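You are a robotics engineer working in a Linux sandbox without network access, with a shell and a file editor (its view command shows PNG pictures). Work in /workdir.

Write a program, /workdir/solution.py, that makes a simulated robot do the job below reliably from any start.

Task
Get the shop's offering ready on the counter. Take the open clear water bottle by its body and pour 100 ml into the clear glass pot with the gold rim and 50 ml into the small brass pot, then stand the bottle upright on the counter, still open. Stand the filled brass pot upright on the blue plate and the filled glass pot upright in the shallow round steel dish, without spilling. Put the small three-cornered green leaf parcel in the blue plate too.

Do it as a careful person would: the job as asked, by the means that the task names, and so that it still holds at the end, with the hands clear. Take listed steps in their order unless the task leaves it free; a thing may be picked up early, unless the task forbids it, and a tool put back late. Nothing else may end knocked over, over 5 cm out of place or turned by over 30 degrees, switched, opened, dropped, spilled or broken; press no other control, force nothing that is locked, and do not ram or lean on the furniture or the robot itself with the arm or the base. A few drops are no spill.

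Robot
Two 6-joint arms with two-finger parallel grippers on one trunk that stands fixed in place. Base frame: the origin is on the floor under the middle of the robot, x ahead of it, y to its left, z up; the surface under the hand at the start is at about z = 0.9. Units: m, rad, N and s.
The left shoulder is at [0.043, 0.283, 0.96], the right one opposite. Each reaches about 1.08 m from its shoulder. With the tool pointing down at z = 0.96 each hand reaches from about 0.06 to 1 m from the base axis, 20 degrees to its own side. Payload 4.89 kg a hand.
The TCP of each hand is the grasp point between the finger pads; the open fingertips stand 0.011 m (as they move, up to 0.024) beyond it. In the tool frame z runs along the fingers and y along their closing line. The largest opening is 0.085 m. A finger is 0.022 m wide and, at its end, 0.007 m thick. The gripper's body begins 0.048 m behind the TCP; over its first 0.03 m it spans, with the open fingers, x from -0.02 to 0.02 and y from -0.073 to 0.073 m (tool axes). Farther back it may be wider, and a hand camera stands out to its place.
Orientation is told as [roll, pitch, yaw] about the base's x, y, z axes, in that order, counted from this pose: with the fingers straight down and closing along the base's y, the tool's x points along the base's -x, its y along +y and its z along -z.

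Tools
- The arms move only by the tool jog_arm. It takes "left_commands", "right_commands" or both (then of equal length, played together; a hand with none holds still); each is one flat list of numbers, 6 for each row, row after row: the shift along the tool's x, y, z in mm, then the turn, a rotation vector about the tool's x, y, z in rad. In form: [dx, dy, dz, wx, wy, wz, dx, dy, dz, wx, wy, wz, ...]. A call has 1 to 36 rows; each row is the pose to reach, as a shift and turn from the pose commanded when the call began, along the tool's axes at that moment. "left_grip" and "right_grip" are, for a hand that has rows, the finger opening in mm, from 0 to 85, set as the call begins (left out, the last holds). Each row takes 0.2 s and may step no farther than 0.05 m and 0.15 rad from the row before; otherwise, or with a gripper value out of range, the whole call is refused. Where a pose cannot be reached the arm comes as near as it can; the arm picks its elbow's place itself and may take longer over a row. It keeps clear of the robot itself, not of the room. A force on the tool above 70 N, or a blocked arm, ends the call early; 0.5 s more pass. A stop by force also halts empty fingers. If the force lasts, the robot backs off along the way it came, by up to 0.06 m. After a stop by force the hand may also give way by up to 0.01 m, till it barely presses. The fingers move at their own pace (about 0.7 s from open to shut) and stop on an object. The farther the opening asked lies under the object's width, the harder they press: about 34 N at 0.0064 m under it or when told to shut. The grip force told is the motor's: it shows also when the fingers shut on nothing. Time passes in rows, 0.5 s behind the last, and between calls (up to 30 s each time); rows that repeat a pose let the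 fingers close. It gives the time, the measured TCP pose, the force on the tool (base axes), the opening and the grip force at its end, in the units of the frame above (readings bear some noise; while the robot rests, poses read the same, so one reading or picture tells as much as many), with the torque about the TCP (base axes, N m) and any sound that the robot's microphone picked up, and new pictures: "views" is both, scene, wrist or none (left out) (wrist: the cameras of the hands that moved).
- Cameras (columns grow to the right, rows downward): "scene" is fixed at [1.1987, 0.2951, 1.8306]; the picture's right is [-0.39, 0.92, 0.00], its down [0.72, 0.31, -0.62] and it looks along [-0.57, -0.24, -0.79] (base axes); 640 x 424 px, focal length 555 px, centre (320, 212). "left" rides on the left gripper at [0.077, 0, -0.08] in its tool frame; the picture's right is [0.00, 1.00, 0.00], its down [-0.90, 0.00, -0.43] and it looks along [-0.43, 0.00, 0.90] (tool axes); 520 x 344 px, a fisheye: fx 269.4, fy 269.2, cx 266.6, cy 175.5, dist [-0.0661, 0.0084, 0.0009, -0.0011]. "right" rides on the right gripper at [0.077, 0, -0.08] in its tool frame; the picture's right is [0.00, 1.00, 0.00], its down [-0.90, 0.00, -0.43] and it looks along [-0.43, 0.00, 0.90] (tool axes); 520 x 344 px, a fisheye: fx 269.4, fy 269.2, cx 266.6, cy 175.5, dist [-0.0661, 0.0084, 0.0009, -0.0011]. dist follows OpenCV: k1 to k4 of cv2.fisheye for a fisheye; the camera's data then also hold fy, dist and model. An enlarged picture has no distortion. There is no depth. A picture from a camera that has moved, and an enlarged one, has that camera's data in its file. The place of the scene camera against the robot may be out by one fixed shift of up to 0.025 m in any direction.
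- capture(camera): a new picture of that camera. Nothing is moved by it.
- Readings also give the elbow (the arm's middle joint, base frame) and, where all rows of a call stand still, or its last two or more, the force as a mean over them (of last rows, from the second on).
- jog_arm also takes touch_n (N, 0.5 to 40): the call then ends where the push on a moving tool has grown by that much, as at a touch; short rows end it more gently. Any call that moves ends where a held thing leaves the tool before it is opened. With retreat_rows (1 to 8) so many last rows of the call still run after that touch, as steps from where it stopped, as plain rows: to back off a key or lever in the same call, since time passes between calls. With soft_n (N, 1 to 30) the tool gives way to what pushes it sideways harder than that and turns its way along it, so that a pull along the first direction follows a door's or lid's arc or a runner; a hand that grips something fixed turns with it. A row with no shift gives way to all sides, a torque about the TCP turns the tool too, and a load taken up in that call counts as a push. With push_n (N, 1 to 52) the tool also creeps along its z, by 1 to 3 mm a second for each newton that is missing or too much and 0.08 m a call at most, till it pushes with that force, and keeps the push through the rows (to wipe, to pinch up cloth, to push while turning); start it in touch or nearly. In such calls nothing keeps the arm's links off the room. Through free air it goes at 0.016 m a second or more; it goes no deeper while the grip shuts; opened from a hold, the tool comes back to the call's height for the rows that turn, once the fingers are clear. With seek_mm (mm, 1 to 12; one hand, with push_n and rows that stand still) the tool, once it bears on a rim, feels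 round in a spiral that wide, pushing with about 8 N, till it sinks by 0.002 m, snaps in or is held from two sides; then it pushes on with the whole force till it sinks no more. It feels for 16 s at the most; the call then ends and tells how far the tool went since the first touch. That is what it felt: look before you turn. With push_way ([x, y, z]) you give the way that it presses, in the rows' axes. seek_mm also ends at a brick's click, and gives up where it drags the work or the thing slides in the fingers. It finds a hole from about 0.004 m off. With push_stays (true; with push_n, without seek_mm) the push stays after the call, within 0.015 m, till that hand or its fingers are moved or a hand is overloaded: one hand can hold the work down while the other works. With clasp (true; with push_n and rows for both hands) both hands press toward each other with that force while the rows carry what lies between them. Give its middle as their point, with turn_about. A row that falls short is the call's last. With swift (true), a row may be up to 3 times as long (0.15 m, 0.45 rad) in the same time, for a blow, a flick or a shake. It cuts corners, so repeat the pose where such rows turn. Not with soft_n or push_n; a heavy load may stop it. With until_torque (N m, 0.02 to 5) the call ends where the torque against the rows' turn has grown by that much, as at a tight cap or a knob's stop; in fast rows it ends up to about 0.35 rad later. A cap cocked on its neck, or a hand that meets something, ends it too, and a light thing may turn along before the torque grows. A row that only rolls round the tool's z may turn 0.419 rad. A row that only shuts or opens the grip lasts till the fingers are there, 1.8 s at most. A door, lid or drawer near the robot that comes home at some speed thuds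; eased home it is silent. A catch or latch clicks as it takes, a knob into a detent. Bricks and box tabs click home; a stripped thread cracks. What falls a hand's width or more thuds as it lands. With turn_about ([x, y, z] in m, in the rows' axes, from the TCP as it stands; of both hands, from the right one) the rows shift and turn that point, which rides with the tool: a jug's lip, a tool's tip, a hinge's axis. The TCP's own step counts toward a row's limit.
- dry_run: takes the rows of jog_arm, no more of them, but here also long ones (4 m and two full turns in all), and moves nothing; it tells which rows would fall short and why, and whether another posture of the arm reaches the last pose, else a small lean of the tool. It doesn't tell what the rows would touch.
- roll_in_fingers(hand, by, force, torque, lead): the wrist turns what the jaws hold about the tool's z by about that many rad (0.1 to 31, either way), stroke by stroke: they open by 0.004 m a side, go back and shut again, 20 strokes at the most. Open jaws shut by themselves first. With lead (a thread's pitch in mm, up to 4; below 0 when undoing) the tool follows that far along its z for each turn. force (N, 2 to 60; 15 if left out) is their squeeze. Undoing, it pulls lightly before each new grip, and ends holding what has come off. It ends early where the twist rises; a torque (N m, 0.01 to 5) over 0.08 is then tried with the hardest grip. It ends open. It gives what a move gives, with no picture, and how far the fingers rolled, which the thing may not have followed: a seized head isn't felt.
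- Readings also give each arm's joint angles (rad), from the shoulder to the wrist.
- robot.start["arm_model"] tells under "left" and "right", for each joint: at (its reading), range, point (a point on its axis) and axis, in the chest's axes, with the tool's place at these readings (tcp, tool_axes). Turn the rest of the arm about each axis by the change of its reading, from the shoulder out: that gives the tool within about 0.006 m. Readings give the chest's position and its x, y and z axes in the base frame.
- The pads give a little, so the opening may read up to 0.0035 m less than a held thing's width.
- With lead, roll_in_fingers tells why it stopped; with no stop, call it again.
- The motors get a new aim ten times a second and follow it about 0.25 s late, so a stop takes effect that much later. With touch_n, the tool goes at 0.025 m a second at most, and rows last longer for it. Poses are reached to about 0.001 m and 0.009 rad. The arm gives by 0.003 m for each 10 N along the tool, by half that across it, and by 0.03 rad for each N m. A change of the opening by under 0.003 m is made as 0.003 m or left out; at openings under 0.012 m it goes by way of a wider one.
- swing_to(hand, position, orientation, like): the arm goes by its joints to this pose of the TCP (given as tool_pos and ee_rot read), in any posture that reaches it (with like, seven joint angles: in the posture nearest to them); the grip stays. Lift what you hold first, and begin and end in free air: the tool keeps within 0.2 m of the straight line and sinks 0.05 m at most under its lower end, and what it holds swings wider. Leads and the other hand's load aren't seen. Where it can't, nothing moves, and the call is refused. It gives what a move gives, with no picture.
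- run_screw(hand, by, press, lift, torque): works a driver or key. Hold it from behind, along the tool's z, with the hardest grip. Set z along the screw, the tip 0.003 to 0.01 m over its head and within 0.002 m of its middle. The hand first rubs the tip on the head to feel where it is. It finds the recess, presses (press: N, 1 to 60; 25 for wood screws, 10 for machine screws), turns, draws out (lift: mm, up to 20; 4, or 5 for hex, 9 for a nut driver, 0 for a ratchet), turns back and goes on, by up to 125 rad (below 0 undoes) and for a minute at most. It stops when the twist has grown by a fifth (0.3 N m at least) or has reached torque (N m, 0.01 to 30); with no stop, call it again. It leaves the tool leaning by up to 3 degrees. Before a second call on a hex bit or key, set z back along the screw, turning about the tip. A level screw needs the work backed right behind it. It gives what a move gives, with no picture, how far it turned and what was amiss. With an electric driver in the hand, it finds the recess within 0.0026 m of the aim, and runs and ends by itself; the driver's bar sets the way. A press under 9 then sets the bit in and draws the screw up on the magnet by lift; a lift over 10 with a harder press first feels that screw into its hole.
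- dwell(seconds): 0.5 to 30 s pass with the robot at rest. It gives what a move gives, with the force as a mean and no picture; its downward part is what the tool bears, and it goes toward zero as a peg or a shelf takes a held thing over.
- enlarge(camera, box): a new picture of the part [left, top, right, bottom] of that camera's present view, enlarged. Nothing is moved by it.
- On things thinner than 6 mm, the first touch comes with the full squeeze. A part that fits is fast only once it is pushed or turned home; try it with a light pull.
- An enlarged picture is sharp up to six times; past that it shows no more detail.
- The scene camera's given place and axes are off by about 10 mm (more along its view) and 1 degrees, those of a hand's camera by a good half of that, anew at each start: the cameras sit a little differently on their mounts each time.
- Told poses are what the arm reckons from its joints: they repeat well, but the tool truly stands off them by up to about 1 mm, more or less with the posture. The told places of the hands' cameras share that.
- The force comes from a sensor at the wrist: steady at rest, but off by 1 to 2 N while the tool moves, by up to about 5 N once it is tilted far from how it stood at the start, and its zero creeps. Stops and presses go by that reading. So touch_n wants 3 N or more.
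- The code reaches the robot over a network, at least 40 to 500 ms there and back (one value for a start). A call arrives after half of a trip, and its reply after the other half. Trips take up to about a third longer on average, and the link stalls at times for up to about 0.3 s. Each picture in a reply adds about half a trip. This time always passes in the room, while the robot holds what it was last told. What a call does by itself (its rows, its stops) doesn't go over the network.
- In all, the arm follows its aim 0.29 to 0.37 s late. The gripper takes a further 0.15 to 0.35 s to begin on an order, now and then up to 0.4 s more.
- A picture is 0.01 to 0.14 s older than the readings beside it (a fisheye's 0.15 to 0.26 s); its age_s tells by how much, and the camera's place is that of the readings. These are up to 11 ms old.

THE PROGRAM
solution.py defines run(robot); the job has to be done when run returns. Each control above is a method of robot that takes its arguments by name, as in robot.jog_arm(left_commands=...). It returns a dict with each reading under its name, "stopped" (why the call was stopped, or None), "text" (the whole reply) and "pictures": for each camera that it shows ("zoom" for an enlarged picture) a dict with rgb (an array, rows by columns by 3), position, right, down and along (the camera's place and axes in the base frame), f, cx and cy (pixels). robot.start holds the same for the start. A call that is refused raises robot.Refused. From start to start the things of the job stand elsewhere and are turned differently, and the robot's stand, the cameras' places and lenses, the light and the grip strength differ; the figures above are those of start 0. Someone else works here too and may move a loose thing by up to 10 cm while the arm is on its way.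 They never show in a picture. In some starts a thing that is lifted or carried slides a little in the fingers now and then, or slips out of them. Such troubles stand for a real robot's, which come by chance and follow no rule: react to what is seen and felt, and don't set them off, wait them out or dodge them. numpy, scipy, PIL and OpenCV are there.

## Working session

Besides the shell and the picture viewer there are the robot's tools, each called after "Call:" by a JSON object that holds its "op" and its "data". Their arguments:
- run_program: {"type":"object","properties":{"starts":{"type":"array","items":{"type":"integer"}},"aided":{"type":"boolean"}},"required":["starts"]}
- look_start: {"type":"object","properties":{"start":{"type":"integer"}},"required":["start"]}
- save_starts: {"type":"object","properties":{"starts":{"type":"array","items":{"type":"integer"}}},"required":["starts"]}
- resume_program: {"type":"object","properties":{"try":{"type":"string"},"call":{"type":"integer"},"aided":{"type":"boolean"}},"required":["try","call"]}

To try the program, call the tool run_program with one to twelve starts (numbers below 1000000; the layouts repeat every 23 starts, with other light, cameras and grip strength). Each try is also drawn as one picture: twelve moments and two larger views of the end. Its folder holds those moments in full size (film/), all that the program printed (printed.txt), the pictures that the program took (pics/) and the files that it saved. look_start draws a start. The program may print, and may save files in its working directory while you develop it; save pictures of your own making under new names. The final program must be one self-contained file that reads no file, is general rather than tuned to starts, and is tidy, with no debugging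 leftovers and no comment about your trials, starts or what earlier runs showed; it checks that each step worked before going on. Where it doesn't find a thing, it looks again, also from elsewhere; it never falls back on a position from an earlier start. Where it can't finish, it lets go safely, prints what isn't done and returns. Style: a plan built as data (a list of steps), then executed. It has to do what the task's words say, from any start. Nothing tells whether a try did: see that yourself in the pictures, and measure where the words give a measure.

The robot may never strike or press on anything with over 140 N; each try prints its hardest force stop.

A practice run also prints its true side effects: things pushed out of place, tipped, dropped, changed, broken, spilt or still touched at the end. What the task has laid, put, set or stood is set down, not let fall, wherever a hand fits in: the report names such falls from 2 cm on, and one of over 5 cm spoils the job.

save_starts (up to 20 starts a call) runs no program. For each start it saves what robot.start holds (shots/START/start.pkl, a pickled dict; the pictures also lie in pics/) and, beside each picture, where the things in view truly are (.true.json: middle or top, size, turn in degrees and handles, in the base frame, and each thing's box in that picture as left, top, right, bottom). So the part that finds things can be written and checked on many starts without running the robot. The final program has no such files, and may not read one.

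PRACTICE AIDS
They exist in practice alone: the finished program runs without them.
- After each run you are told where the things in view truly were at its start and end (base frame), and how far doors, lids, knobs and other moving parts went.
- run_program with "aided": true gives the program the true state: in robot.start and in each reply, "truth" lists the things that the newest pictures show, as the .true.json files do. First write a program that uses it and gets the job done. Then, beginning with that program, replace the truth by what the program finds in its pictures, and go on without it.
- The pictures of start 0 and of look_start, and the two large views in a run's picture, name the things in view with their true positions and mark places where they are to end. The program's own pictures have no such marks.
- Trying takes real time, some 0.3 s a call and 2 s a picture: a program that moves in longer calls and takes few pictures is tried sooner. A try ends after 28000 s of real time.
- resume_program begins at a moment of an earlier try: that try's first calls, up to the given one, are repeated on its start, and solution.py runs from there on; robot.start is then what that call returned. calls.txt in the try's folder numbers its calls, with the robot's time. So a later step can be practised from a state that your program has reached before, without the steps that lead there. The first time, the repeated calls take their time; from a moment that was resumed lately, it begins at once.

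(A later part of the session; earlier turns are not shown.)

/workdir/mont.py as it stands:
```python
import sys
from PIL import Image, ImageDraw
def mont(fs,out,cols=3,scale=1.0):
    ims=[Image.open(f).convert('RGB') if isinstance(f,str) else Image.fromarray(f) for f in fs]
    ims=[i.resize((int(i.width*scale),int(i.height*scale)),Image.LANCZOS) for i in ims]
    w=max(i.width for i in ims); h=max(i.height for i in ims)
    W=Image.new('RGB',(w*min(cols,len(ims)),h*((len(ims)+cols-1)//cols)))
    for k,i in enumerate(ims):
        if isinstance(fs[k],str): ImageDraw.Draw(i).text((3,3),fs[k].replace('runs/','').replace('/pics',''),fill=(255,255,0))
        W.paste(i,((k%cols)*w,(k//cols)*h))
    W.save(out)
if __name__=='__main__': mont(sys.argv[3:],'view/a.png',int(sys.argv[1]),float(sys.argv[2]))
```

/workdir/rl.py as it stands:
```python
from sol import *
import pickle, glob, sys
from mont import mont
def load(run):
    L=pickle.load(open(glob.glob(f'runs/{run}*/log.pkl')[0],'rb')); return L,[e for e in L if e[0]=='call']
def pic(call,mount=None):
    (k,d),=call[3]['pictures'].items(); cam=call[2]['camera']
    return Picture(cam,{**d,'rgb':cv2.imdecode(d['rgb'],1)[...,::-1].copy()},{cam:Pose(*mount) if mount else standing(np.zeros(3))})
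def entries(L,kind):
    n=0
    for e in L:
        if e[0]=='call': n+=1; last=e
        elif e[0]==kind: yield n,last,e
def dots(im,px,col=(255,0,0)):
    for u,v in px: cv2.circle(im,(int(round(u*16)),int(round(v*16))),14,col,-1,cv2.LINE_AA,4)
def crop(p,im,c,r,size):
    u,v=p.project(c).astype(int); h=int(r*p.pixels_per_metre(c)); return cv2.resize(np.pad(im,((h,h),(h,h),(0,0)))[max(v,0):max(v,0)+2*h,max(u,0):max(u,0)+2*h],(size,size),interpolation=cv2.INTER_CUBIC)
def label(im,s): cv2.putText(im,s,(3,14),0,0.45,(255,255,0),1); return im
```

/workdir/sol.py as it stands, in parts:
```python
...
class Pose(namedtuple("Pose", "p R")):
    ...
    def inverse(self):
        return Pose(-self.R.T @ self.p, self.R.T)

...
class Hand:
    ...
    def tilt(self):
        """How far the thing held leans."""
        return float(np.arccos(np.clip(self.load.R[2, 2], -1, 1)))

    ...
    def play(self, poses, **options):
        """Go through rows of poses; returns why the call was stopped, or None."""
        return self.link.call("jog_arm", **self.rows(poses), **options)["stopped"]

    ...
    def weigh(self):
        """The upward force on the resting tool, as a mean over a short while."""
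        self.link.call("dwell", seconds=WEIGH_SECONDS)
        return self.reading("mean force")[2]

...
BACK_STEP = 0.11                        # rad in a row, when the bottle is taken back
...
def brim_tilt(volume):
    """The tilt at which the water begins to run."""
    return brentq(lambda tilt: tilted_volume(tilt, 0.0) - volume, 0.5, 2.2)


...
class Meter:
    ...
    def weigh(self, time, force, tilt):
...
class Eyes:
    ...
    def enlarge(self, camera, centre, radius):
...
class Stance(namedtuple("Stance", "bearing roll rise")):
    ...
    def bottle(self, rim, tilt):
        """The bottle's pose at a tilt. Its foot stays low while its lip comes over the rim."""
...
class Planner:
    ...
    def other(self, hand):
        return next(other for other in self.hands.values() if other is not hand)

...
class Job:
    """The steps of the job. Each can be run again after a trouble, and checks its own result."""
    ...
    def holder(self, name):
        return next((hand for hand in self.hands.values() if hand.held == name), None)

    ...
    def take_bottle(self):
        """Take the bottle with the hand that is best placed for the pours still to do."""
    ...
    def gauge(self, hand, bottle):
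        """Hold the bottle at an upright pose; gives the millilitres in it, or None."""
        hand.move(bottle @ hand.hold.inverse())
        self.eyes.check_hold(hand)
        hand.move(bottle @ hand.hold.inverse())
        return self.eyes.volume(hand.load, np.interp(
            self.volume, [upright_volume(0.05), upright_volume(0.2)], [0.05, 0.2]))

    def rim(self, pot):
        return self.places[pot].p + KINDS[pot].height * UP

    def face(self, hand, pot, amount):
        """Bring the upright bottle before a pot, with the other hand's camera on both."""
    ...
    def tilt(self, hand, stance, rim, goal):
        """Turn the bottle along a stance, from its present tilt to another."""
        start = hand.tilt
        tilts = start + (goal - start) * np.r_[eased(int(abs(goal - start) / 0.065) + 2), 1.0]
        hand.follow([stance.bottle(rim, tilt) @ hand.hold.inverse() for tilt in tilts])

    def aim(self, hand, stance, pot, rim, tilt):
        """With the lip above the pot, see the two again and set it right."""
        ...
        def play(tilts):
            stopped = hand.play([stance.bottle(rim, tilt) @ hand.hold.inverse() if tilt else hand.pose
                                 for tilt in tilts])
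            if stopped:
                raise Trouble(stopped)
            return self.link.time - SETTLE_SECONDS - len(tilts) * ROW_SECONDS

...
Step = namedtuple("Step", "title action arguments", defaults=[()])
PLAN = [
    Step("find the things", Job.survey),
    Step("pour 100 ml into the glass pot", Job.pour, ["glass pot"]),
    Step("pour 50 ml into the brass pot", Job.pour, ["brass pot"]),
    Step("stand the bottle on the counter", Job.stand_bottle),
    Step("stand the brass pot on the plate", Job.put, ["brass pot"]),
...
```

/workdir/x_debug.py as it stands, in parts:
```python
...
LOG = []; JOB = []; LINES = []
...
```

Call:
{"op": "run_program", "data": {"starts": [0,46,69,3], "aided": true}}

```text
start 0: the program ran to its end; ended at 395 s after 300 calls; force stops 0; side effects: none; picture: runs/011_start0/film.png
truly, at the start (base frame, m): water bottle middle [0.647, 0.05, 1.041], turned -74.0 degrees; glass pot middle [0.683, -0.223, 0.934], turned 20.0 degrees; brass pot middle [0.74, 0.186, 0.93], turned 148.0 degrees; counter top top [0.823, 0.05, 0.9], turned -90.0 degrees; blue plate middle [0.714, 0.422, 0.913], turned -95.0 degrees; parts dish middle [0.668, -0.387, 0.911], turned -117.0 degrees; leaf parcel middle [0.533, 0.241, 0.91], turned 128.0 degrees
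truly, at the end (base frame, m): water bottle middle [0.652, -0.012, 1.041], turned -93.0 degrees; glass pot middle [0.667, -0.384, 0.938], turned 1.0 degrees; brass pot middle [0.677, 0.43, 0.934], turned 168.0 degrees; counter top top [0.823, 0.05, 0.9], turned -90.0 degrees; blue plate middle [0.714, 0.422, 0.913], turned -95.0 degrees; parts dish middle [0.668, -0.387, 0.911], turned -117.0 degrees; leaf parcel middle [0.749, 0.439, 0.914], turned 136.0 degrees
truly, parts that move: medium silver reel rotor turns from 0 (shut) to 360 (open) degrees: -0 at the start, -0 to -0 on the way, -0 at the end; large silver reel bail turns from 0 (shut) to 118 (open) degrees: -0 at the start, -0 to -0 on the way, -0 at the end; large silver reel rotor turns from 0 (shut) to 360 (open) degrees: 0 at the start, 0 to 0 on the way, 0 at the end; medium silver reel bail turns from 0 (shut) to 118 (open) degrees: -0 at the start, -0 to -0 on the way, -0 at the end; small silver reel rotor turns from 0 (shut) to 360 (open) degrees: -0 at the start, -0 to -0 on the way, -0 at the end; small silver reel crank turns from 0 (shut) to 360 (open) degrees: -0 at the start, -0 to -0 on the way, -0 at the end; small silver reel bail turns from 0 (shut) to 118 (open) degrees: -0 at the start, -0 to -0 on the way, -0 at the end; bronze reel rotor turns from 0 (shut) to 360 (open) degrees: -0 at the start, -0 to -0 on the way, -0 at the end
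Done: 98 ml in the glass pot, 50 ml in the brass pot

start 46: the program ran to its end; ended at 379 s after 333 calls; force stops 0; side effects: none; picture: runs/011_start46/film.png
truly, at the start (base frame, m): water bottle middle [0.647, 0.05, 1.041], turned -74.0 degrees; glass pot middle [0.683, -0.223, 0.934], turned 20.0 degrees; brass pot middle [0.74, 0.186, 0.93], turned 148.0 degrees; counter top top [0.823, 0.05, 0.9], turned -90.0 degrees; blue plate middle [0.714, 0.422, 0.913], turned -95.0 degrees; parts dish middle [0.668, -0.387, 0.911], turned -117.0 degrees; leaf parcel middle [0.533, 0.241, 0.91], turned 128.0 degrees
truly, at the end (base frame, m): water bottle middle [0.655, -0.017, 1.041], turned -95.0 degrees; glass pot middle [0.666, -0.383, 0.938], turned 4.0 degrees; brass pot middle [0.679, 0.424, 0.934], turned 163.0 degrees; counter top top [0.823, 0.05, 0.9], turned -90.0 degrees; blue plate middle [0.714, 0.422, 0.913], turned -95.0 degrees; parts dish middle [0.668, -0.387, 0.911], turned -117.0 degrees; leaf parcel middle [0.752, 0.442, 0.914], turned 135.0 degrees
truly, parts that move: medium silver reel rotor turns from 0 (shut) to 360 (open) degrees: -0 at the start, -0 to -0 on the way, -0 at the end; large silver reel bail turns from 0 (shut) to 118 (open) degrees: -0 at the start, -0 to -0 on the way, -0 at the end; large silver reel rotor turns from 0 (shut) to 360 (open) degrees: 0 at the start, 0 to 0 on the way, 0 at the end; medium silver reel bail turns from 0 (shut) to 118 (open) degrees: -0 at the start, -0 to -0 on the way, -0 at the end; small silver reel rotor turns from 0 (shut) to 360 (open) degrees: -0 at the start, -0 to -0 on the way, -0 at the end; small silver reel crank turns from 0 (shut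) to 360 (open) degrees: -0 at the start, -0 to -0 on the way, -0 at the end; small silver reel bail turns from 0 (shut) to 118 (open) degrees: -0 at the start, -0 to -0 on the way, -0 at the end; small silver reel grip turns from 0 (shut) to 360 (open) degrees: 0 at the start, 0 to 0 on the way, 0 at the end
Done: 99 ml in the glass pot, 51 ml in the brass pot

start 69: the program ran to its end; ended at 333 s after 296 calls; force stops 0; side effects: none; picture: runs/011_start69/film.png
truly, at the start (base frame, m): water bottle middle [0.647, 0.05, 1.041], turned -74.0 degrees; glass pot middle [0.683, -0.223, 0.934], turned 20.0 degrees; brass pot middle [0.74, 0.186, 0.93], turned 148.0 degrees; counter top top [0.823, 0.05, 0.9], turned -90.0 degrees; blue plate middle [0.714, 0.422, 0.913], turned -95.0 degrees; parts dish middle [0.668, -0.387, 0.911], turned -117.0 degrees; leaf parcel middle [0.533, 0.241, 0.91], turned 128.0 degrees
truly, at the end (base frame, m): water bottle middle [0.651, -0.013, 1.041], turned -93.0 degrees; glass pot middle [0.668, -0.388, 0.938], turned 4.0 degrees; brass pot middle [0.678, 0.421, 0.934], turned 162.0 degrees; counter top top [0.823, 0.05, 0.9], turned -90.0 degrees; blue plate middle [0.714, 0.422, 0.913], turned -95.0 degrees; parts dish middle [0.668, -0.387, 0.911], turned -117.0 degrees; leaf parcel middle [0.751, 0.441, 0.914], turned 139.0 degrees
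truly, parts that move: medium silver reel rotor turns from 0 (shut) to 360 (open) degrees: -0 at the start, -0 to -0 on the way, -0 at the end; large silver reel bail turns from 0 (shut) to 118 (open) degrees: -0 at the start, -0 to -0 on the way, -0 at the end; large silver reel rotor turns from 0 (shut) to 360 (open) degrees: 0 at the start, 0 to 0 on the way, 0 at the end; large silver reel anti-reverse switch turns from -22 (shut) to 22 (open) degrees: -22 at the start, -22 to -22 on the way, -22 at the end; medium silver reel bail turns from 0 (shut) to 118 (open) degrees: -0 at the start, -0 to -0 on the way, -0 at the end; small silver reel rotor turns from 0 (shut) to 360 (open) degrees: -0 at the start, -0 to -0 on the way, -0 at the end; small silver reel crank turns from 0 (shut) to 360 (open) degrees: -0 at the start, -0 to -0 on the way, -0 at the end; small silver reel bail turns from 0 (shut) to 118 (open) degrees: -0 at the start, -0 to -0 on the way, -0 at the end
Done: 95 ml in the glass pot, 46 ml in the brass pot

start 3: the program ran to its end; ended at 363 s after 326 calls; force stops 0; side effects: none; picture: runs/011_start3/film.png
truly, at the start (base frame, m): water bottle middle [0.552, -0.114, 1.041], turned -130.0 degrees; glass pot middle [0.632, -0.298, 0.934], turned -61.0 degrees; brass pot middle [0.495, 0.079, 0.93], turned -51.0 degrees; counter top top [0.823, 0.05, 0.9], turned -90.0 degrees; blue plate middle [0.573, 0.516, 0.913], turned 94.0 degrees; parts dish middle [0.632, -0.461, 0.911], turned 49.0 degrees; leaf parcel middle [0.751, 0.199, 0.91], turned -77.0 degrees
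truly, at the end (base frame, m): water bottle middle [0.676, -0.06, 1.041], turned -91.0 degrees; glass pot middle [0.631, -0.459, 0.938], turned -77.0 degrees; brass pot middle [0.538, 0.517, 0.934], turned 15.0 degrees; counter top top [0.823, 0.05, 0.9], turned -90.0 degrees; blue plate middle [0.573, 0.516, 0.913], turned 94.0 degrees; parts dish middle [0.632, -0.461, 0.911], turned 49.0 degrees; leaf parcel middle [0.6, 0.516, 0.916], turned -31.0 degrees
truly, parts that move: large silver reel bail turns from 0 (shut) to 118 (open) degrees: -0 at the start, -0 to -0 on the way, -0 at the end; large silver reel rotor turns from 0 (shut) to 360 (open) degrees: 0 at the start, 0 to 0 on the way, 0 at the end; small silver reel rotor turns from 0 (shut) to 360 (open) degrees: -0 at the start, -0 to -0 on the way, -0 at the end; small silver reel crank turns from 0 (shut) to 360 (open) degrees: -0 at the start, -0 to -0 on the way, -0 at the end; bronze reel rotor turns from 0 (shut) to 360 (open) degrees: -0 at the start, -0 to -0 on the way, -0 at the end; bronze reel bail turns from 0 (shut) to 118 (open) degrees: -0 at the start, -0 to -0 on the way, -0 at the end; bronze reel grip turns from 0 (shut) to 360 (open) degrees: 0 at the start, 0 to 0 on the way, 0 at the end; medium silver reel rotor turns from 0 (shut) to 360 (open) degrees: -0 at the start, -0 to -0 on the way, -0 at the end
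Done: 104 ml in the glass pot, 52 ml in the brass pot
```

```bash
cd /workdir; for s in 0 46 69 3; do echo "== $s"; grep -E "PRINT|SEARCH|UNCONF|STOP|DRY|VOLUME|hold turn|STANCE|REAL|SEIZED|  turn .* poured" runs/011_start$s/log.txt | cut -c1-110 | awk '!/  turn 8[0-9]/'; done; python3 t16.py 010 011
```

```text
== 0
   9.0 SEARCH ['bottle', 'glass pot', 'brass pot', 'plate', 'dish', 'parcel', 'cap'] missing []
  35.0 VOLUME 449.1737463386876
  68.5 SEIZED left bottle 0.0628 33.6
  88.1 STANCE left glass pot [ 30. -65.] 0.0
  90.9   hold turn 0.14 ring [ 0.4  0.  -0.6] w 0.0628 err [-0.3  0.3 -0.6] 0.3 0
  93.4 VOLUME 450.1670132804516
 100.8   hold turn -0.25 ring [-0.7  0.   0.1] w 0.0628 err [ 0.3  0.7 -0.2] 80.2 80
 131.5   hold turn 0.12 ring [ 0.3  0.  -0.3] w 0.0628 err [-0.5  0.7 -0.2] 0.6 0
 134.2 VOLUME 352.58220014944254
 154.5 STANCE left brass pot [ 45. -65.] 0.0
 157.3   hold turn 0.15 ring [ 0.4  0.  -0.8] w 0.0628 err [ 0.1  0.7 -1.1] 0.3 0
 159.7 VOLUME 353.88975135638384
 167.2   hold turn -0.1 ring [-0.3  0.   0.7] w 0.0628 err [0.6 1.1 0.7] 82.6 83
 192.2   hold turn 0.15 ring [ 0.4  0.  -0.9] w 0.0625 err [-0.5  0.2 -0.2] 0.5 0
 194.8 VOLUME 303.2778306480479
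 210.5   hold turn 0.01 ring [0.  0.  0.2] w 0.0625 err [-0.2  0.5  0.3] 0.3 0
 245.9 SEIZED left brass pot 0.0575 34.2
 295.9 SEIZED right glass pot 0.0633 33.8
 349.6 SEIZED left parcel 0.038 33.2
 395.0 PRINT Done: 98 ml in the glass pot, 50 ml in the brass pot
 395.0 REAL 593 CPU 30 PICS 144
== 46
   8.3 SEARCH ['bottle', 'glass pot', 'brass pot', 'plate', 'dish', 'parcel', 'cap'] missing []
  28.3 VOLUME 556.493960367985
  55.0 SEIZED left bottle 0.0627 26.6
  71.2 STANCE left glass pot [ 30. -65.] 0.0
  73.0   hold turn 0.22 ring [ 0.6  0.  -0.1] w 0.0627 err [-1.   0.6  0.4] 0.6 0
  75.0 VOLUME 556.2321376406086
  81.4   hold turn -0.72 ring [-2.   0.   0.4] w 0.0631 err [-0.6  1.3  0.3] 77.6 78
  98.2   turn 78.19 poured 98.2+-5.4
 104.3   hold turn 0.24 ring [0.7 0.  0.1] w 0.0627 err [-0.5  0.5  1. ] 1.0 1
 106.2 VOLUME 478.98036366056505
 112.8   hold turn -0.79 ring [-2.2  0.   0.4] w 0.0627 err [0.3 1.6 0.5] 78.9 79
 132.3   turn 77.85 poured 16.7+-5.0
 138.5   hold turn 0.1 ring [0.3 0.  0.2] w 0.0627 err [-0.8  1.   0.3] 1.0 1
 140.4 VOLUME 471.7827815402595
 147.0   hold turn -0.79 ring [-2.2  0.   0.2] w 0.0627 err [0.2 1.4 1.3] 79.1 79
 157.0   turn 77.74 poured 5.9+-3.9
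 163.1   hold turn 0.1 ring [ 0.3  0.  -0.2] w 0.0627 err [-1.2  1.1  0.7] 0.9 1
 165.1 VOLUME 467.035193647903
 181.5 STANCE left brass pot [ 45. -65.] 0.0
 183.3   hold turn 0.06 ring [ 0.2  0.  -0.2] w 0.0627 err [-1.1  0.1 -0.3] 0.2 0
 185.1 VOLUME 466.20694581923163
 191.7   hold turn -0.76 ring [-2.1  0.   0.3] w 0.0627 err [-0.4  1.8  1. ] 79.9 80
 203.3   turn 79.75 poured 48.7+-5.1
 209.4   hold turn 1.14 ring [ 3.1  0.  -1.1] w 0.0627 err [-3.  1. -0.] 2.0 1
 211.4 VOLUME 414.63712282176374
 223.4   hold turn 0.95 ring [ 2.6  0.  -1. ] w 0.0627 err [-2.1  2.5 -0.4] 0.4 1
 253.5 SEIZED left brass pot 0.0578 27.1
 295.5 SEIZED right glass pot 0.0631 25.9
 340.5 SEIZED left parcel 0.0384 26.3
 378.8 PRINT Done: 99 ml in the glass pot, 51 ml in the brass pot
 378.8 REAL 660 CPU 33 PICS 155
== 69
   7.7 SEARCH ['bottle', 'glass pot', 'brass pot', 'plate', 'dish', 'parcel', 'cap'] missing []
  28.8 VOLUME 479.9088320201483
  56.3 SEIZED left bottle 0.0632 23.9
  74.1 STANCE left glass pot [ 30. -65.] 0.0
  76.0   hold turn -0.05 ring [-0.1  0.   0.5] w 0.0632 err [0.9 1.  0.7] 0.2 0
  77.5 VOLUME 478.1206701604935
  84.2   hold turn -0.08 ring [-0.2  0.  -1.7] w 0.0632 err [-0.9 -0.3  0.7] 80.0 80
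 110.5   hold turn 0.08 ring [0.2 0.  0.7] w 0.0632 err [0.7 1.1 0.7] 0.5 0
 112.0 VOLUME 383.76498832012913
 128.8 STANCE left brass pot [ 45. -65.] 0.0
 130.8   hold turn 0.85 ring [2.4 0.  2.4] w 0.0632 err [0.5 0.4 1.9] 0.7 0
 132.5 VOLUME 377.8461206398405
 139.4   hold turn -0.24 ring [-0.7  0.  -1.5] w 0.0632 err [-1.4 -0.7  0.1] 81.7 82
 141.7   hold turn -0.2 ring [-0.5  0.  -1.8] w 0.0632 err [-1.  -0.8 -0.2] 82.6 83
 161.1   hold turn 0.71 ring [2.  0.  2.4] w 0.0632 err [1.4 0.7 2.2] 0.7 0
 162.8 VOLUME 333.7071696402487
 176.1   hold turn -0.01 ring [-0.   0.   0.6] w 0.0632 err [0.1 0.2 0.7] 1.1 1
 206.5 SEIZED left brass pot 0.0577 23.7
 249.8 SEIZED right glass pot 0.0629 23.1
 294.8 SEIZED left parcel 0.0377 23.5
 333.2 PRINT Done: 95 ml in the glass pot, 46 ml in the brass pot
 333.2 REAL 548 CPU 29 PICS 140
== 3
   7.8 SEARCH ['bottle', 'glass pot', 'brass pot', 'plate', 'dish', 'parcel', 'cap'] missing []
  28.0 VOLUME 558.9205483695348
  57.4 SEIZED right bottle 0.0637 32.2
  68.1 STANCE right glass pot [300.  65.] 0.0
  69.8   hold turn -0.68 ring [-1.9  0.   0.2] w 0.0637 err [ 1.4 -0.1 -0.1] 0.8 0
  71.7 VOLUME 557.0462871658858
  78.1   hold turn -0.41 ring [-1.1  0.  -1.1] w 0.0637 err [-0.   1.4 -0.9] 77.9 78
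  96.8   turn 78.42 poured 99.2+-5.7
 102.9   hold turn -0.64 ring [-1.8  0.   0.4] w 0.0637 err [0.7 0.5 0.7] 0.4 0
 104.6 VOLUME 464.14357941953307
 111.2   hold turn -0.56 ring [-1.5  0.  -1.1] w 0.0637 err [ 0.5  1.6 -1. ] 80.0 80
 119.5   turn 78.36 poured 6.0+-3.3
 125.5   hold turn -0.53 ring [-1.5  0.   0.4] w 0.0637 err [ 0.5 -0.2  0.3] 0.3 1
 127.2 VOLUME 453.50256213118905
 138.1 STANCE right brass pot [105. -65.] 0.0
 140.0   hold turn 0.03 ring [0.1 0.  1.5] w 0.0637 err [0.8 0.6 1.2] 0.7 0
 141.6 VOLUME 453.0274831508443
 148.3   hold turn -0.4 ring [-1.1  0.   0.8] w 0.0637 err [ 0.4  0.1 -0.1] 80.7 81
 159.8   turn 79.87 poured 47.4+-5.1
 165.9   hold turn -0.1 ring [-0.3  0.   1.2] w 0.0637 err [0.8 0.9 0.7] 0.1 0
 167.3 VOLUME 412.83430376801886
 173.9   hold turn -0.38 ring [-1.   0.   0.6] w 0.0637 err [ 0.8  0.8 -0.6] 80.8 81
 182.1   turn 79.81 poured 8.6+-3.6
 188.2   hold turn -0.14 ring [-0.4  0.   1.2] w 0.0637 err [0.7 0.8 1.1] 0.2 0
 189.6 VOLUME 403.0367466363996
 198.9   hold turn -0.59 ring [-1.6  0.   0.4] w 0.0637 err [0.6 0.8 0.6] 0.4 0
 230.8 SEIZED left brass pot 0.0573 33.0
 274.1 SEIZED right glass pot 0.0621 30.5
 305.2 SEARCH ['parcel'] missing []
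 326.1 SEIZED left parcel 0.0384 27.2
 363.4 PRINT Done: 104 ml in the glass pot, 52 ml in the brass pot
 363.4 REAL 630 CPU 33 PICS 153
rate,power,lag,scale [10.528  1.531  0.377  1.012] offset -7.5 9.3
010_start23 V 567 off -5 model 91.4 level 92.5 rms 0.8
010_start23 V 476 off -15 model 2.8 level 3.2 rms 1.6
010_start23 V 467 off -13 model 55.3 level 56.7 rms 1.7
011_start0 V 450 off -14 model 98.5 level 98.7 rms 1.2
011_start0 V 354 off -27 model 48.8 level 51.2 rms 2.0
011_start3 V 557 off -5 model 94.7 level 94.0 rms 1.1
011_start3 V 464 off 11 model 10.8 level 10.8 rms 0.0
011_start3 V 453 off -5 model 42.3 level 40.7 rms 1.0
011_start3 V 413 off 0 model 9.9 level 9.9 rms 0.0
011_start46 V 556 off 1 model 82.6 level 78.2 rms 2.4
011_start46 V 479 off -10 model 8.9 level 7.3 rms 2.4
011_start46 V 472 off -1 model 5.4 level 4.8 rms 0.6
011_start46 V 466 off 1 model 52.0 level 52.2 rms 0.8
011_start69 V 478 off -18 model 95.2 level 95.5 rms 0.8
011_start69 V 378 off -12 model 45.4 level 44.7 rms 0.6
```

```bash
cd /workdir; grep -E "weigh|  turn|level|VOLUME" runs/011_start46/log.txt | head -62 | cut -c1-80 > /tmp/a; grep -E "weigh|  turn|level|VOLUME" runs/011_start3/log.txt | cut -c1-80 | head -62 > /tmp/b; paste /tmp/a /tmp/b | column -t -s$'\t'
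```

```text
bash: column: command not found
```

```bash
cd /workdir; paste /tmp/a /tmp/b | expand -t 66 | sed 's/poured/p/g; s/excess/e/g'
```

```text
  28.3   level left [0.1744 0.6131] 554.6 #53                       28.0   level right [0.1758 0.638 ] 559.1 #53
  28.3   level right [0.176  0.5795] 559.8 #54                      28.0   level left [0.1758 0.6234] 559.1 #54
  28.3   level scene [0.1728 0.7015] 549.5 #55                      28.0   level scene [0.1756 0.6703] 558.5 #55
  28.3 VOLUME 556.493960367985                                      28.0 VOLUME 558.9205483695348
  75.0   level right [0.1756 0.6439] 558.5 #88                      71.7   level left [0.1746 0.6857] 555.3 #85
  75.0   level scene [0.1736 0.7067] 552.0 #89                      71.7   level scene [0.1756 0.6816] 558.5 #86
  75.0 VOLUME 556.2321376406086                                     71.7 VOLUME 557.0462871658858
  85.9   weigh -4.22 78.19 p 0.0+-0.0 e -89+-15           82.3   weigh -8.52 77.94 p 0.0+-0.0 e -92+-15
  87.1   turn 83.52 p 0.7+-0.5                                 83.4   turn 83.64 p 0.8+-0.5
  88.2   weigh -4.18 83.45 p 12.4+-4.8 e 42+-10           84.6   weigh -8.93 83.53 p 14.8+-5.3 e 43+-10
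  89.4   weigh -4.05 83.45 p 28.1+-5.2 e 38+-6            85.7   weigh -8.83 83.53 p 25.8+-5.6 e 37+-7
  90.5   weigh -3.92 83.45 p 43.8+-5.3 e 36+-6            86.9   weigh -8.73 83.53 p 37.8+-4.9 e 31+-5
  91.7   weigh -3.85 83.45 p 54.2+-4.2 e 30+-5            88.1   weigh -8.66 83.53 p 46.4+-4.4 e 27+-5
  92.9   turn 84.50 p 62.2+-4.5                                89.3   turn 84.73 p 53.9+-4.9
  94.1   weigh -3.78 84.50 p 76.6+-5.1 e 49+-4            90.4   weigh -8.34 84.73 p 68.3+-5.6 e 53+-3
  95.2   weigh -3.70 84.50 p 86.2+-4.9 e 39+-5            91.6   weigh -8.26 84.73 p 78.9+-5.6 e 41+-5
  98.2   turn 78.19 p 98.2+-5.4                                92.8   weigh -8.17 84.73 p 86.6+-5.6 e 33+-6
 106.2   level right [0.1514 0.7459] 480.6 #111                     93.9   weigh -8.11 84.73 p 92.2+-5.5 e 27+-5
 106.2   level scene [0.15   0.7693] 476.1 #112                     96.8   turn 78.42 p 99.2+-5.7
 106.2 VOLUME 478.98036366056505                                   104.6   level left [0.1458 0.5737] 462.6 #110
 117.3   weigh -2.96 79.24 p 0.0+-0.0 e -119+-10         104.6   level scene [0.1466 0.7553] 465.2 #111
 118.6   turn 83.74 p 0.1+-0.1                                104.6 VOLUME 464.14357941953307
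 119.9   weigh -3.08 83.74 p 3.0+-2.1 e 15+-8            115.4   weigh -7.73 79.97 p 0.0+-0.0 e -135+-10
 121.1   weigh -3.04 83.74 p 6.4+-3.3 e 15+-7            116.6   turn 84.67 p 0.1+-0.1
 122.3   weigh -3.00 83.74 p 11.2+-3.5 e 16+-6           117.7   weigh -8.12 84.67 p 3.6+-2.1 e 21+-8
 123.5   weigh -2.99 83.74 p 13.2+-3.1 e 13+-5           119.5   turn 78.36 p 6.0+-3.3
 124.6   weigh -3.00 83.74 p 12.9+-3.0 e 10+-6           127.2   level left [0.142  0.5403] 450.4 #127
 125.8   weigh -3.01 83.74 p 11.9+-2.8 e 6+-9            127.2   level scene [0.1436 0.6626] 455.5 #128
 127.0   weigh -3.03 83.74 p 11.0+-2.6 e -2+-13          127.2 VOLUME 453.50256213118905
 128.2   turn 84.15 p 11.7+-2.8                               141.6   level left [0.142  0.6208] 450.4 #145
 129.3   weigh -3.10 84.15 p 13.7+-3.5 e 12+-11          141.6   level scene [0.1442 0.6256] 457.5 #146
 132.3   turn 77.85 p 16.7+-5.0                               141.6 VOLUME 453.0274831508443
 140.4   level right [0.1496 0.7037] 474.8 #136                    152.7   weigh -7.53 80.81 p 0.0+-0.0 e -139+-15
 140.4   level scene [0.147  0.7755] 466.5 #137                    154.0   turn 86.17 p 0.7+-0.4
 140.4 VOLUME 471.7827815402595                                    155.1   weigh -7.74 86.17 p 13.3+-4.6 e 50+-11
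 151.5   weigh -3.10 79.67 p 0.0+-0.0 e -126+-10         156.3   weigh -7.61 86.17 p 28.2+-5.0 e 44+-7
 152.7   turn 84.15 p 0.1+-0.1                                157.5   weigh -7.51 86.17 p 39.8+-4.4 e 37+-5
 153.9   weigh -3.32 84.05 p 2.4+-1.9 e 11+-8            159.8   turn 79.87 p 47.4+-5.1
 155.0   weigh -3.29 84.05 p 4.5+-2.9 e 12+-8            167.3   level left [0.1298 0.6958] 411.1 #163
 157.0   turn 77.74 p 5.9+-3.9                                167.3   level scene [0.1312 0.6933] 415.6 #164
 165.1   level right [0.1482 0.6393] 470.3 #154                    167.3 VOLUME 412.83430376801886
 165.1   level scene [0.1454 0.7648] 461.3 #155                    178.1   weigh -7.15 81.26 p 0.0+-0.0 e -153+-10
 165.1 VOLUME 467.035193647903                                     179.3   turn 86.12 p 0.2+-0.1
 185.1   level right [0.1474 0.6669] 467.8 #179                    180.4   weigh -7.17 86.12 p 5.4+-2.3 e 28+-8
 185.1   level scene [0.1446 0.7133] 458.7 #180                    182.1   turn 79.81 p 8.6+-3.6
 185.1 VOLUME 466.20694581923163                                   189.6   level left [0.1266 0.7045] 400.8 #179
 196.2   weigh -2.89 80.48 p 0.0+-0.0 e -134+-15         189.6   level scene [0.1284 0.7088] 406.6 #180
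 197.4   turn 85.69 p 0.6+-0.4                                189.6 VOLUME 403.0367466363996
 198.6   weigh -1.96 86.05 p 14.6+-5.0 e 57+-10         
 199.8   weigh -1.81 86.05 p 31.6+-5.2 e 48+-7          
 200.9   weigh -1.73 86.05 p 40.1+-4.4 e 39+-5          
 203.3   turn 79.75 p 48.7+-5.1                              
 211.4   level right [0.1316 0.6011] 416.9 #198                   
 211.4   level scene [0.1276 0.6862] 404.1 #199                   
 211.4 VOLUME 414.63712282176374                                  
```

```bash
cd /workdir; cat > exp7.py <<'E'


# ---- experiment: doses against the level, and the force's noise at rest ----
def doses(job, pot, plan):
    hand = job.holder("bottle") or job.take_bottle()
    stance = job.face(hand, pot, 150); rim = job.rim(pot); upright = stance.bottle(rim, 0.0)
    V = job.volume = job.gauge(hand, upright)
    def pose(t): return stance.bottle(rim, t) @ hand.hold.inverse()
    for k, (excess, count) in enumerate(plan):
        ready = brim_tilt(V) - 0.07
        job.tilt(hand, stance, rim, ready); job.aim(hand, stance, pot, rim, ready)
        if k == 0 and pot == "glass pot":
            for j in range(8):
                hand.play([pose(ready - 0.02 * (j % 2) + 0.01), pose(ready - 0.04 * (j % 2) + 0.02)])
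                LOG.append(('noise', [(hand.weigh(), job.link.time) for _ in range(8)]))
        LOG.append(('meter', (V,))); f = hand.weigh(); LOG.append(('weigh', job.link.time - .25, f))
        t = brim_tilt(V + 33 - excess)
        hand.play([pose((hand.tilt + t) / 2), pose(t)]); LOG.append(('turn', job.link.time - .9, .4, t))
        for j in range(count):
            f = hand.weigh(); LOG.append(('weigh', job.link.time - .25, f))
        job.eyes.enlarge(job.planner.other(hand).side, rim, 0.06)
        t = hand.tilt
        hand.play([pose(t - BACK_STEP * b) for b in (1, 2, 2.5, 2.5, 2.5)]); LOG.append(('turn', job.link.time - 1.5, .2, t - BACK_STEP))
        job.tilt(hand, stance, rim, 0.0)
        V = job.volume = job.gauge(hand, upright)
PLAN[1:] = [Step("doses", doses, ["glass pot", [(60, 3), (35, 6), (100, 1), (50, 1), (75, 4)]]), Step("doses", doses, ["brass pot", [(45, 4), (30, 2), (60, 1)]]), Step("stand", Job.stand_bottle)]
ATTEMPTS = 1
E
cat sol.py x_debug.py exp7.py > solution.py; python3 -c "import solution"
```

```text
(no output)
```

Call:
{"op": "run_program", "data": {"starts": [1,2,4,5], "aided": true}}

```text
start 1: the program ran to its end; ended at 374 s after 327 calls; force stops 0; side effects: none; picture: runs/012_start1/film.png
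truly, at the start (base frame, m): water bottle middle [0.494, -0.121, 1.041], turned 88.0 degrees; glass pot middle [0.491, -0.231, 0.934], turned -35.0 degrees; brass pot middle [0.599, 0.112, 0.93], turned 82.0 degrees; counter top top [0.773, 0.001, 0.9], turned -90.0 degrees; blue plate middle [0.62, 0.364, 0.913], turned -163.0 degrees; parts dish middle [0.607, -0.424, 0.911], turned 74.0 degrees; leaf parcel middle [0.706, 0.123, 0.91], turned 8.0 degrees
truly, at the end (base frame, m): water bottle middle [0.627, -0.108, 1.041], turned 84.0 degrees; glass pot middle [0.491, -0.231, 0.934], turned -35.0 degrees; brass pot middle [0.599, 0.112, 0.93], turned 82.0 degrees; counter top top [0.773, 0.001, 0.9], turned -90.0 degrees; blue plate middle [0.62, 0.364, 0.913], turned -163.0 degrees; parts dish middle [0.607, -0.424, 0.911], turned 74.0 degrees; leaf parcel middle [0.706, 0.123, 0.91], turned 8.0 degrees; bottle cap middle [0.72, -0.1, 0.908], turned -90.0 degrees; crumpled tissue middle [0.815, -0.022, 0.912], its own corners [[0.836, 0.049, 0.911], [0.881, 0.029, 0.914], [0.789, -0.088, 0.9], [0.769, -0.094, 0.91]], 20% lying open; large silver reel bail middle [0.898, -0.09, 0.996], turned to -0.0 degrees (shut 0.0, open 118.0); medium silver reel middle [0.88, 0.051, 0.943], turned -129.0 degrees; large silver reel middle [0.888, -0.099, 0.951], turned -115.0 degrees; pen middle [0.86, -0.21, 0.904], turned -145.0 degrees; medium silver reel rotor middle [0.911, 0.041, 0.953], turned to -0.0 degrees (shut 0.0, open 360.0); large silver reel drag knob middle [0.927, -0.066, 1.005], turned -115.0 degrees; large silver reel spool middle [0.925, -0.085, 0.982], turned -115.0 degrees
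truly, parts that move: bronze reel bail turns from 0 (shut) to 118 (open) degrees: -0 at the start, -0 to -0 on the way, -0 at the end; bronze reel rotor turns from 0 (shut) to 360 (open) degrees: -0 at the start, -0 to -0 on the way, -0 at the end; small silver reel bail turns from 0 (shut) to 118 (open) degrees: -0 at the start, -0 to -0 on the way, -0 at the end; small silver reel rotor turns from 0 (shut) to 360 (open) degrees: -0 at the start, -0 to -0 on the way, -0 at the end; large silver reel bail turns from 0 (shut) to 118 (open) degrees: -0 at the start, -0 to -0 on the way, -0 at the end; large silver reel rotor turns from 0 (shut) to 360 (open) degrees: 0 at the start, 0 to 0 on the way, 0 at the end; medium silver reel rotor turns from 0 (shut) to 360 (open) degrees: -0 at the start, -0 to -0 on the way, -0 at the end
Done: 0 ml in the glass pot, 0 ml in the brass pot

start 2: the program ran to its end; ended at 456 s after 352 calls; force stops 0; side effects: none; picture: runs/012_start2/film.png
truly, at the start (base frame, m): water bottle middle [0.543, -0.002, 1.041], turned 173.0 degrees; glass pot middle [0.533, -0.242, 0.934], turned -41.0 degrees; brass pot middle [0.753, 0.095, 0.93], turned 36.0 degrees; counter top top [0.773, 0.0, 0.9], turned -90.0 degrees; blue plate middle [0.559, 0.374, 0.913], turned 3.0 degrees; parts dish middle [0.623, -0.421, 0.911], turned 71.0 degrees; leaf parcel middle [0.459, 0.134, 0.91], turned -122.0 degrees
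truly, at the end (base frame, m): water bottle middle [0.583, -0.038, 1.041], turned 171.0 degrees; glass pot middle [0.533, -0.242, 0.934], turned -41.0 degrees; brass pot middle [0.753, 0.095, 0.93], turned 36.0 degrees; counter top top [0.773, 0.0, 0.9], turned -90.0 degrees; blue plate middle [0.559, 0.374, 0.913], turned 3.0 degrees; parts dish middle [0.623, -0.421, 0.911], turned 71.0 degrees; leaf parcel middle [0.459, 0.134, 0.91], turned -122.0 degrees; bottle cap middle [0.72, -0.1, 0.908], turned -90.0 degrees; crumpled tissue middle [0.815, -0.023, 0.912], its own corners [[0.836, 0.048, 0.911], [0.881, 0.029, 0.914], [0.789, -0.089, 0.9], [0.769, -0.094, 0.91]], 20% lying open; medium silver reel middle [0.88, 0.051, 0.943], turned -129.0 degrees; large silver reel bail middle [0.898, -0.09, 0.996], turned to -0.0 degrees (shut 0.0, open 118.0); medium silver reel rotor middle [0.911, 0.041, 0.953], turned to -0.0 degrees (shut 0.0, open 360.0); medium silver reel spool middle [0.916, 0.054, 0.97], turned -129.0 degrees; hook carton middle [0.815, -0.005, 0.722], turned -94.0 degrees; large silver reel middle [0.887, -0.1, 0.951], turned -115.0 degrees; medium silver reel drag knob middle [0.923, 0.069, 0.99], turned -129.0 degrees
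truly, parts that move: bronze reel bail turns from 0 (shut) to 118 (open) degrees: -0 at the start, -0 to -0 on the way, -0 at the end; bronze reel rotor turns from 0 (shut) to 360 (open) degrees: -0 at the start, -0 to -0 on the way, -0 at the end; small silver reel bail turns from 0 (shut) to 118 (open) degrees: -0 at the start, -0 to -0 on the way, -0 at the end; small silver reel rotor turns from 0 (shut) to 360 (open) degrees: -0 at the start, -0 to -0 on the way, -0 at the end; large silver reel bail turns from 0 (shut) to 118 (open) degrees: -0 at the start, -0 to -0 on the way, -0 at the end; medium silver reel rotor turns from 0 (shut) to 360 (open) degrees: -0 at the start, -0 to -0 on the way, -0 at the end; large silver reel rotor turns from 0 (shut) to 360 (open) degrees: 0 at the start, 0 to 0 on the way, 0 at the end; medium silver reel bail turns from 0 (shut) to 118 (open) degrees: -0 at the start, -0 to -0 on the way, -0 at the end
Done: 0 ml in the glass pot, 0 ml in the brass pot

start 4: the program ran to its end; ended at 409 s after 336 calls; force stops 0; side effects: none; picture: runs/012_start4/film.png
truly, at the start (base frame, m): water bottle middle [0.626, -0.056, 1.041], turned -102.0 degrees; glass pot middle [0.619, -0.241, 0.934], turned -140.0 degrees; brass pot middle [0.682, 0.168, 0.93], turned -157.0 degrees; counter top top [0.823, 0.051, 0.9], turned -90.0 degrees; blue plate middle [0.611, 0.571, 0.913], turned 66.0 degrees; parts dish middle [0.635, -0.52, 0.911], turned -58.0 degrees; leaf parcel middle [0.502, 0.282, 0.91], turned 131.0 degrees
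truly, at the end (base frame, m): water bottle middle [0.605, -0.036, 1.041], turned -110.0 degrees; glass pot middle [0.619, -0.241, 0.934], turned -140.0 degrees; brass pot middle [0.682, 0.168, 0.93], turned -157.0 degrees; counter top top [0.823, 0.051, 0.9], turned -90.0 degrees; blue plate middle [0.611, 0.571, 0.913], turned 66.0 degrees; parts dish middle [0.635, -0.52, 0.911], turned -58.0 degrees; leaf parcel middle [0.502, 0.282, 0.91], turned 131.0 degrees; bottle cap middle [0.77, -0.05, 0.908], turned -90.0 degrees; crumpled tissue middle [0.865, 0.028, 0.912], its own corners [[0.886, 0.099, 0.911], [0.931, 0.079, 0.914], [0.839, -0.038, 0.9], [0.819, -0.044, 0.91]], 20% lying open; pen middle [0.91, -0.16, 0.904], turned -145.0 degrees; large silver reel bail middle [0.948, -0.04, 0.996], turned to -0.0 degrees (shut 0.0, open 118.0); large silver reel middle [0.938, -0.049, 0.951], turned -115.0 degrees
truly, parts that move: large silver reel bail turns from 0 (shut) to 118 (open) degrees: -0 at the start, -0 to -0 on the way, -0 at the end; large silver reel rotor turns from 0 (shut) to 360 (open) degrees: 0 at the start, 0 to 0 on the way, 0 at the end; medium silver reel rotor turns from 0 (shut) to 360 (open) degrees: -0 at the start, -0 to -0 on the way, -0 at the end; medium silver reel bail turns from 0 (shut) to 118 (open) degrees: -0 at the start, -0 to -0 on the way, -0 at the end; small silver reel rotor turns from 0 (shut) to 360 (open) degrees: -0 at the start, -0 to -0 on the way, -0 at the end; small silver reel bail turns from 0 (shut) to 118 (open) degrees: -0 at the start, -0 to -0 on the way, -0 at the end; small silver reel crank turns from 0 (shut) to 360 (open) degrees: -0 at the start, -0 to -0 on the way, -0 at the end
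Done: 0 ml in the glass pot, 0 ml in the brass pot

start 5: the program ran to its end; ended at 559 s after 363 calls; force stops 0; side effects: spilled 204 ml or g; spilled 8 ml, which were soaked up; something was spilt; picture: runs/012_start5/film.png
truly, at the start (base frame, m): water bottle middle [0.562, -0.026, 1.041], turned 93.0 degrees; glass pot middle [0.596, -0.141, 0.934], turned -150.0 degrees; brass pot middle [0.684, 0.163, 0.93], turned -9.0 degrees; counter top top [0.823, 0.1, 0.9], turned -90.0 degrees; blue plate middle [0.662, 0.4, 0.913], turned 116.0 degrees; parts dish middle [0.64, -0.316, 0.911], turned 167.0 degrees; leaf parcel middle [0.552, 0.106, 0.91], turned -143.0 degrees
truly, at the end (base frame, m): water bottle middle [0.723, -0.059, 1.041], turned 97.0 degrees; glass pot middle [0.596, -0.141, 0.934], turned -150.0 degrees; brass pot middle [0.684, 0.163, 0.93], turned -9.0 degrees; counter top top [0.823, 0.1, 0.9], turned -90.0 degrees; blue plate middle [0.662, 0.4, 0.913], turned 116.0 degrees; parts dish middle [0.64, -0.316, 0.911], turned 167.0 degrees; leaf parcel middle [0.552, 0.106, 0.91], turned -143.0 degrees; bottle cap middle [0.77, 0.0, 0.908], turned -90.0 degrees; crumpled tissue middle [0.866, 0.078, 0.911], its own corners [[0.887, 0.148, 0.909], [0.935, 0.125, 0.909], [0.839, 0.012, 0.9], [0.821, 0.008, 0.905]], 20% lying open; large silver reel bail middle [0.948, 0.01, 0.996], turned to -0.0 degrees (shut 0.0, open 118.0); pen middle [0.91, -0.11, 0.904], turned -145.0 degrees; large silver reel middle [0.938, 0.0, 0.951], turned -115.0 degrees; large silver reel rotor middle [0.973, -0.002, 0.962], turned to 0.0 degrees (shut 0.0, open 360.0); large silver reel spool middle [0.975, 0.015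, 0.982], turned -115.0 degrees; large silver reel drag knob middle [0.977, 0.034, 1.005], turned -115.0 degrees; medium silver reel middle [0.93, 0.151, 0.943], turned -129.0 degrees
truly, parts that move: large silver reel bail turns from 0 (shut) to 118 (open) degrees: -0 at the start, -0 to -0 on the way, -0 at the end; large silver reel rotor turns from 0 (shut) to 360 (open) degrees: 0 at the start, 0 to 0 on the way, 0 at the end; small silver reel rotor turns from 0 (shut) to 360 (open) degrees: -0 at the start, -0 to -0 on the way, -0 at the end; medium silver reel rotor turns from 0 (shut) to 360 (open) degrees: -0 at the start, -0 to -0 on the way, -0 at the end
Done: 0 ml in the glass pot, 0 ml in the brass pot
```

```bash
cd /workdir; grep -E "PRINT|SEARCH|UNCONF|STOP|DRY|VOLUME|hold turn|STANCE|REAL|SEIZED|ring " runs/012_start5/log.txt | cut -c1-120 | grep -v "  ring" | head -50
cat > t17.py <<'E'
from rl import *
L,C=load(sys.argv[1]); ims=[]
for n in map(int,sys.argv[2:]):
    p=pic(C[n-1]); ims.append(label(cv2.resize(p.rgb.astype(np.uint8),(int(330*p.rgb.shape[1]/p.rgb.shape[0]),330),interpolation=cv2.INTER_AREA),f'{n} {p.camera}'))
mont(ims,'view/a.png',4,1)
E
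python3 - <<'E'
from rl import *
ims=[]
for run in ('012_start5','012_start1'):
  L,C=load(run)
  for n,c in enumerate(C):
    if c[1]=='enlarge' and C[n-1][1]=='dwell':
        p=pic(c); ims.append(label(cv2.resize(p.rgb.astype(np.uint8),(330,330),interpolation=cv2.INTER_AREA),f'{run} {n+1}'))
mont(ims,'view/a.png',4,1)
E
```

```text
  10.0 SEARCH ['bottle', 'glass pot', 'brass pot', 'plate', 'dish', 'parcel', 'cap'] missing []
  41.3 VOLUME 419.79022897936187
  82.4 SEIZED left bottle 0.0648 23.3
 101.5 STANCE left glass pot [ 30. -65.] 0.0
 105.1   hold turn -0.24 ring [-0.7  0.  -0.2] w 0.0648 err [ 1.  -0.6  0.3] 0.1 0
 108.2 VOLUME 420.75103576583723
 116.2   hold turn -0.75 ring [-2.1  0.   0.7] w 0.0652 err [0.6 0.2 0.3] 81.4 81
 245.8   hold turn -0.33 ring [-0.9  0.  -0.3] w 0.0648 err [ 1.3 -0.2  0.1] 0.4 0
 248.8 VOLUME 414.32092456640174
 256.9   hold turn -0.23 ring [-0.6  0.   0.9] w 0.0648 err [0.8 0.9 0.6] 81.6 81
 282.2   hold turn -0.03 ring [-0.1  0.  -0.3] w 0.0643 err [ 0.2  1.  -0.5] 0.3 0
 285.4 VOLUME 412.7073689100728
 293.2   hold turn -0.33 ring [-0.9  0.   1. ] w 0.0648 err [0.1 0.7 0.7] 81.9 82
 311.3   hold turn 0.15 ring [ 0.4  0.  -0.1] w 0.0643 err [-0.3  0.3  0.2] 0.4 0
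 314.5 VOLUME 387.9690997994779
 322.7   hold turn -1.57 ring [-4.3  0.   0.4] w 0.0643 err [ 0.8 -0.5  0.6] 81.1 81
 326.7   hold turn -1.7 ring [-4.7  0.   0.9] w 0.0643 err [ 0.8 -0.3 -0.2] 82.5 82
 345.2   hold turn -1.39 ring [-3.8  0.  -0.6] w 0.064 err [ 0.5 -0.2  0.3] 0.5 1
 348.3 VOLUME 381.02593703647744
 356.4   hold turn -2.16 ring [-6.   0.   0.7] w 0.064 err [0.8 0.2 0.5] 82.2 82
 379.5   hold turn -2.05 ring [-5.6  0.  -0.7] w 0.0636 err [ 1.1  0.4 -0.2] 0.3 0
 382.6 VOLUME 362.2921801794763
 419.9 STANCE left brass pot [330.  50.] 0.0
 423.6   hold turn -2.94 ring [-7.9  0.  -3.6] w 0.0633 err [2.  0.9 0.1] 1.2 1
 426.8 VOLUME 362.8765709567255
 434.1   hold turn -13.5 ring [-35.5   0.   -8.8] w 0.0636 err [ 1.9  2.  -2.5] 75.9 76
 438.8   hold turn -13.88 ring [-36.7   0.   -8. ] w 0.0636 err [ 1.9  1.9 -2.7] 82.6 83
 461.6   hold turn -13.46 ring [-35.4   0.   -8.5] w 0.0633 err [3.1 2.  0.1] 0.5 1
 464.8 VOLUME 293.38956800756546
 471.9   hold turn -14.21 ring [-37.6   0.   -8. ] w 0.0636 err [ 3.   1.5 -2. ] 84.1 85
 491.7   hold turn -13.6 ring [-35.8   0.   -8.7] w 0.0633 err [ 3.7  1.9 -0.2] 0.7 1
 494.9 VOLUME 277.2490544505589
 503.1   hold turn -13.91 ring [-36.7   0.   -8.2] w 0.0636 err [ 1.7  2.7 -2.6] 84.7 85
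 521.4   hold turn -4.04 ring [-10.8   0.   -3.9] w 0.0636 err [ 1.6  0.8 -0.5] 9.6 9
 525.2 VOLUME None
 548.7   hold turn -3.93 ring [-10.5   0.   -3.5] w 0.0636 err [ 1.8 -0.7  0.3] 0.2 0
 558.4 PRINT Done: 0 ml in the glass pot, 0 ml in the brass pot
 558.4 REAL 967 CPU 26 PICS 149
```

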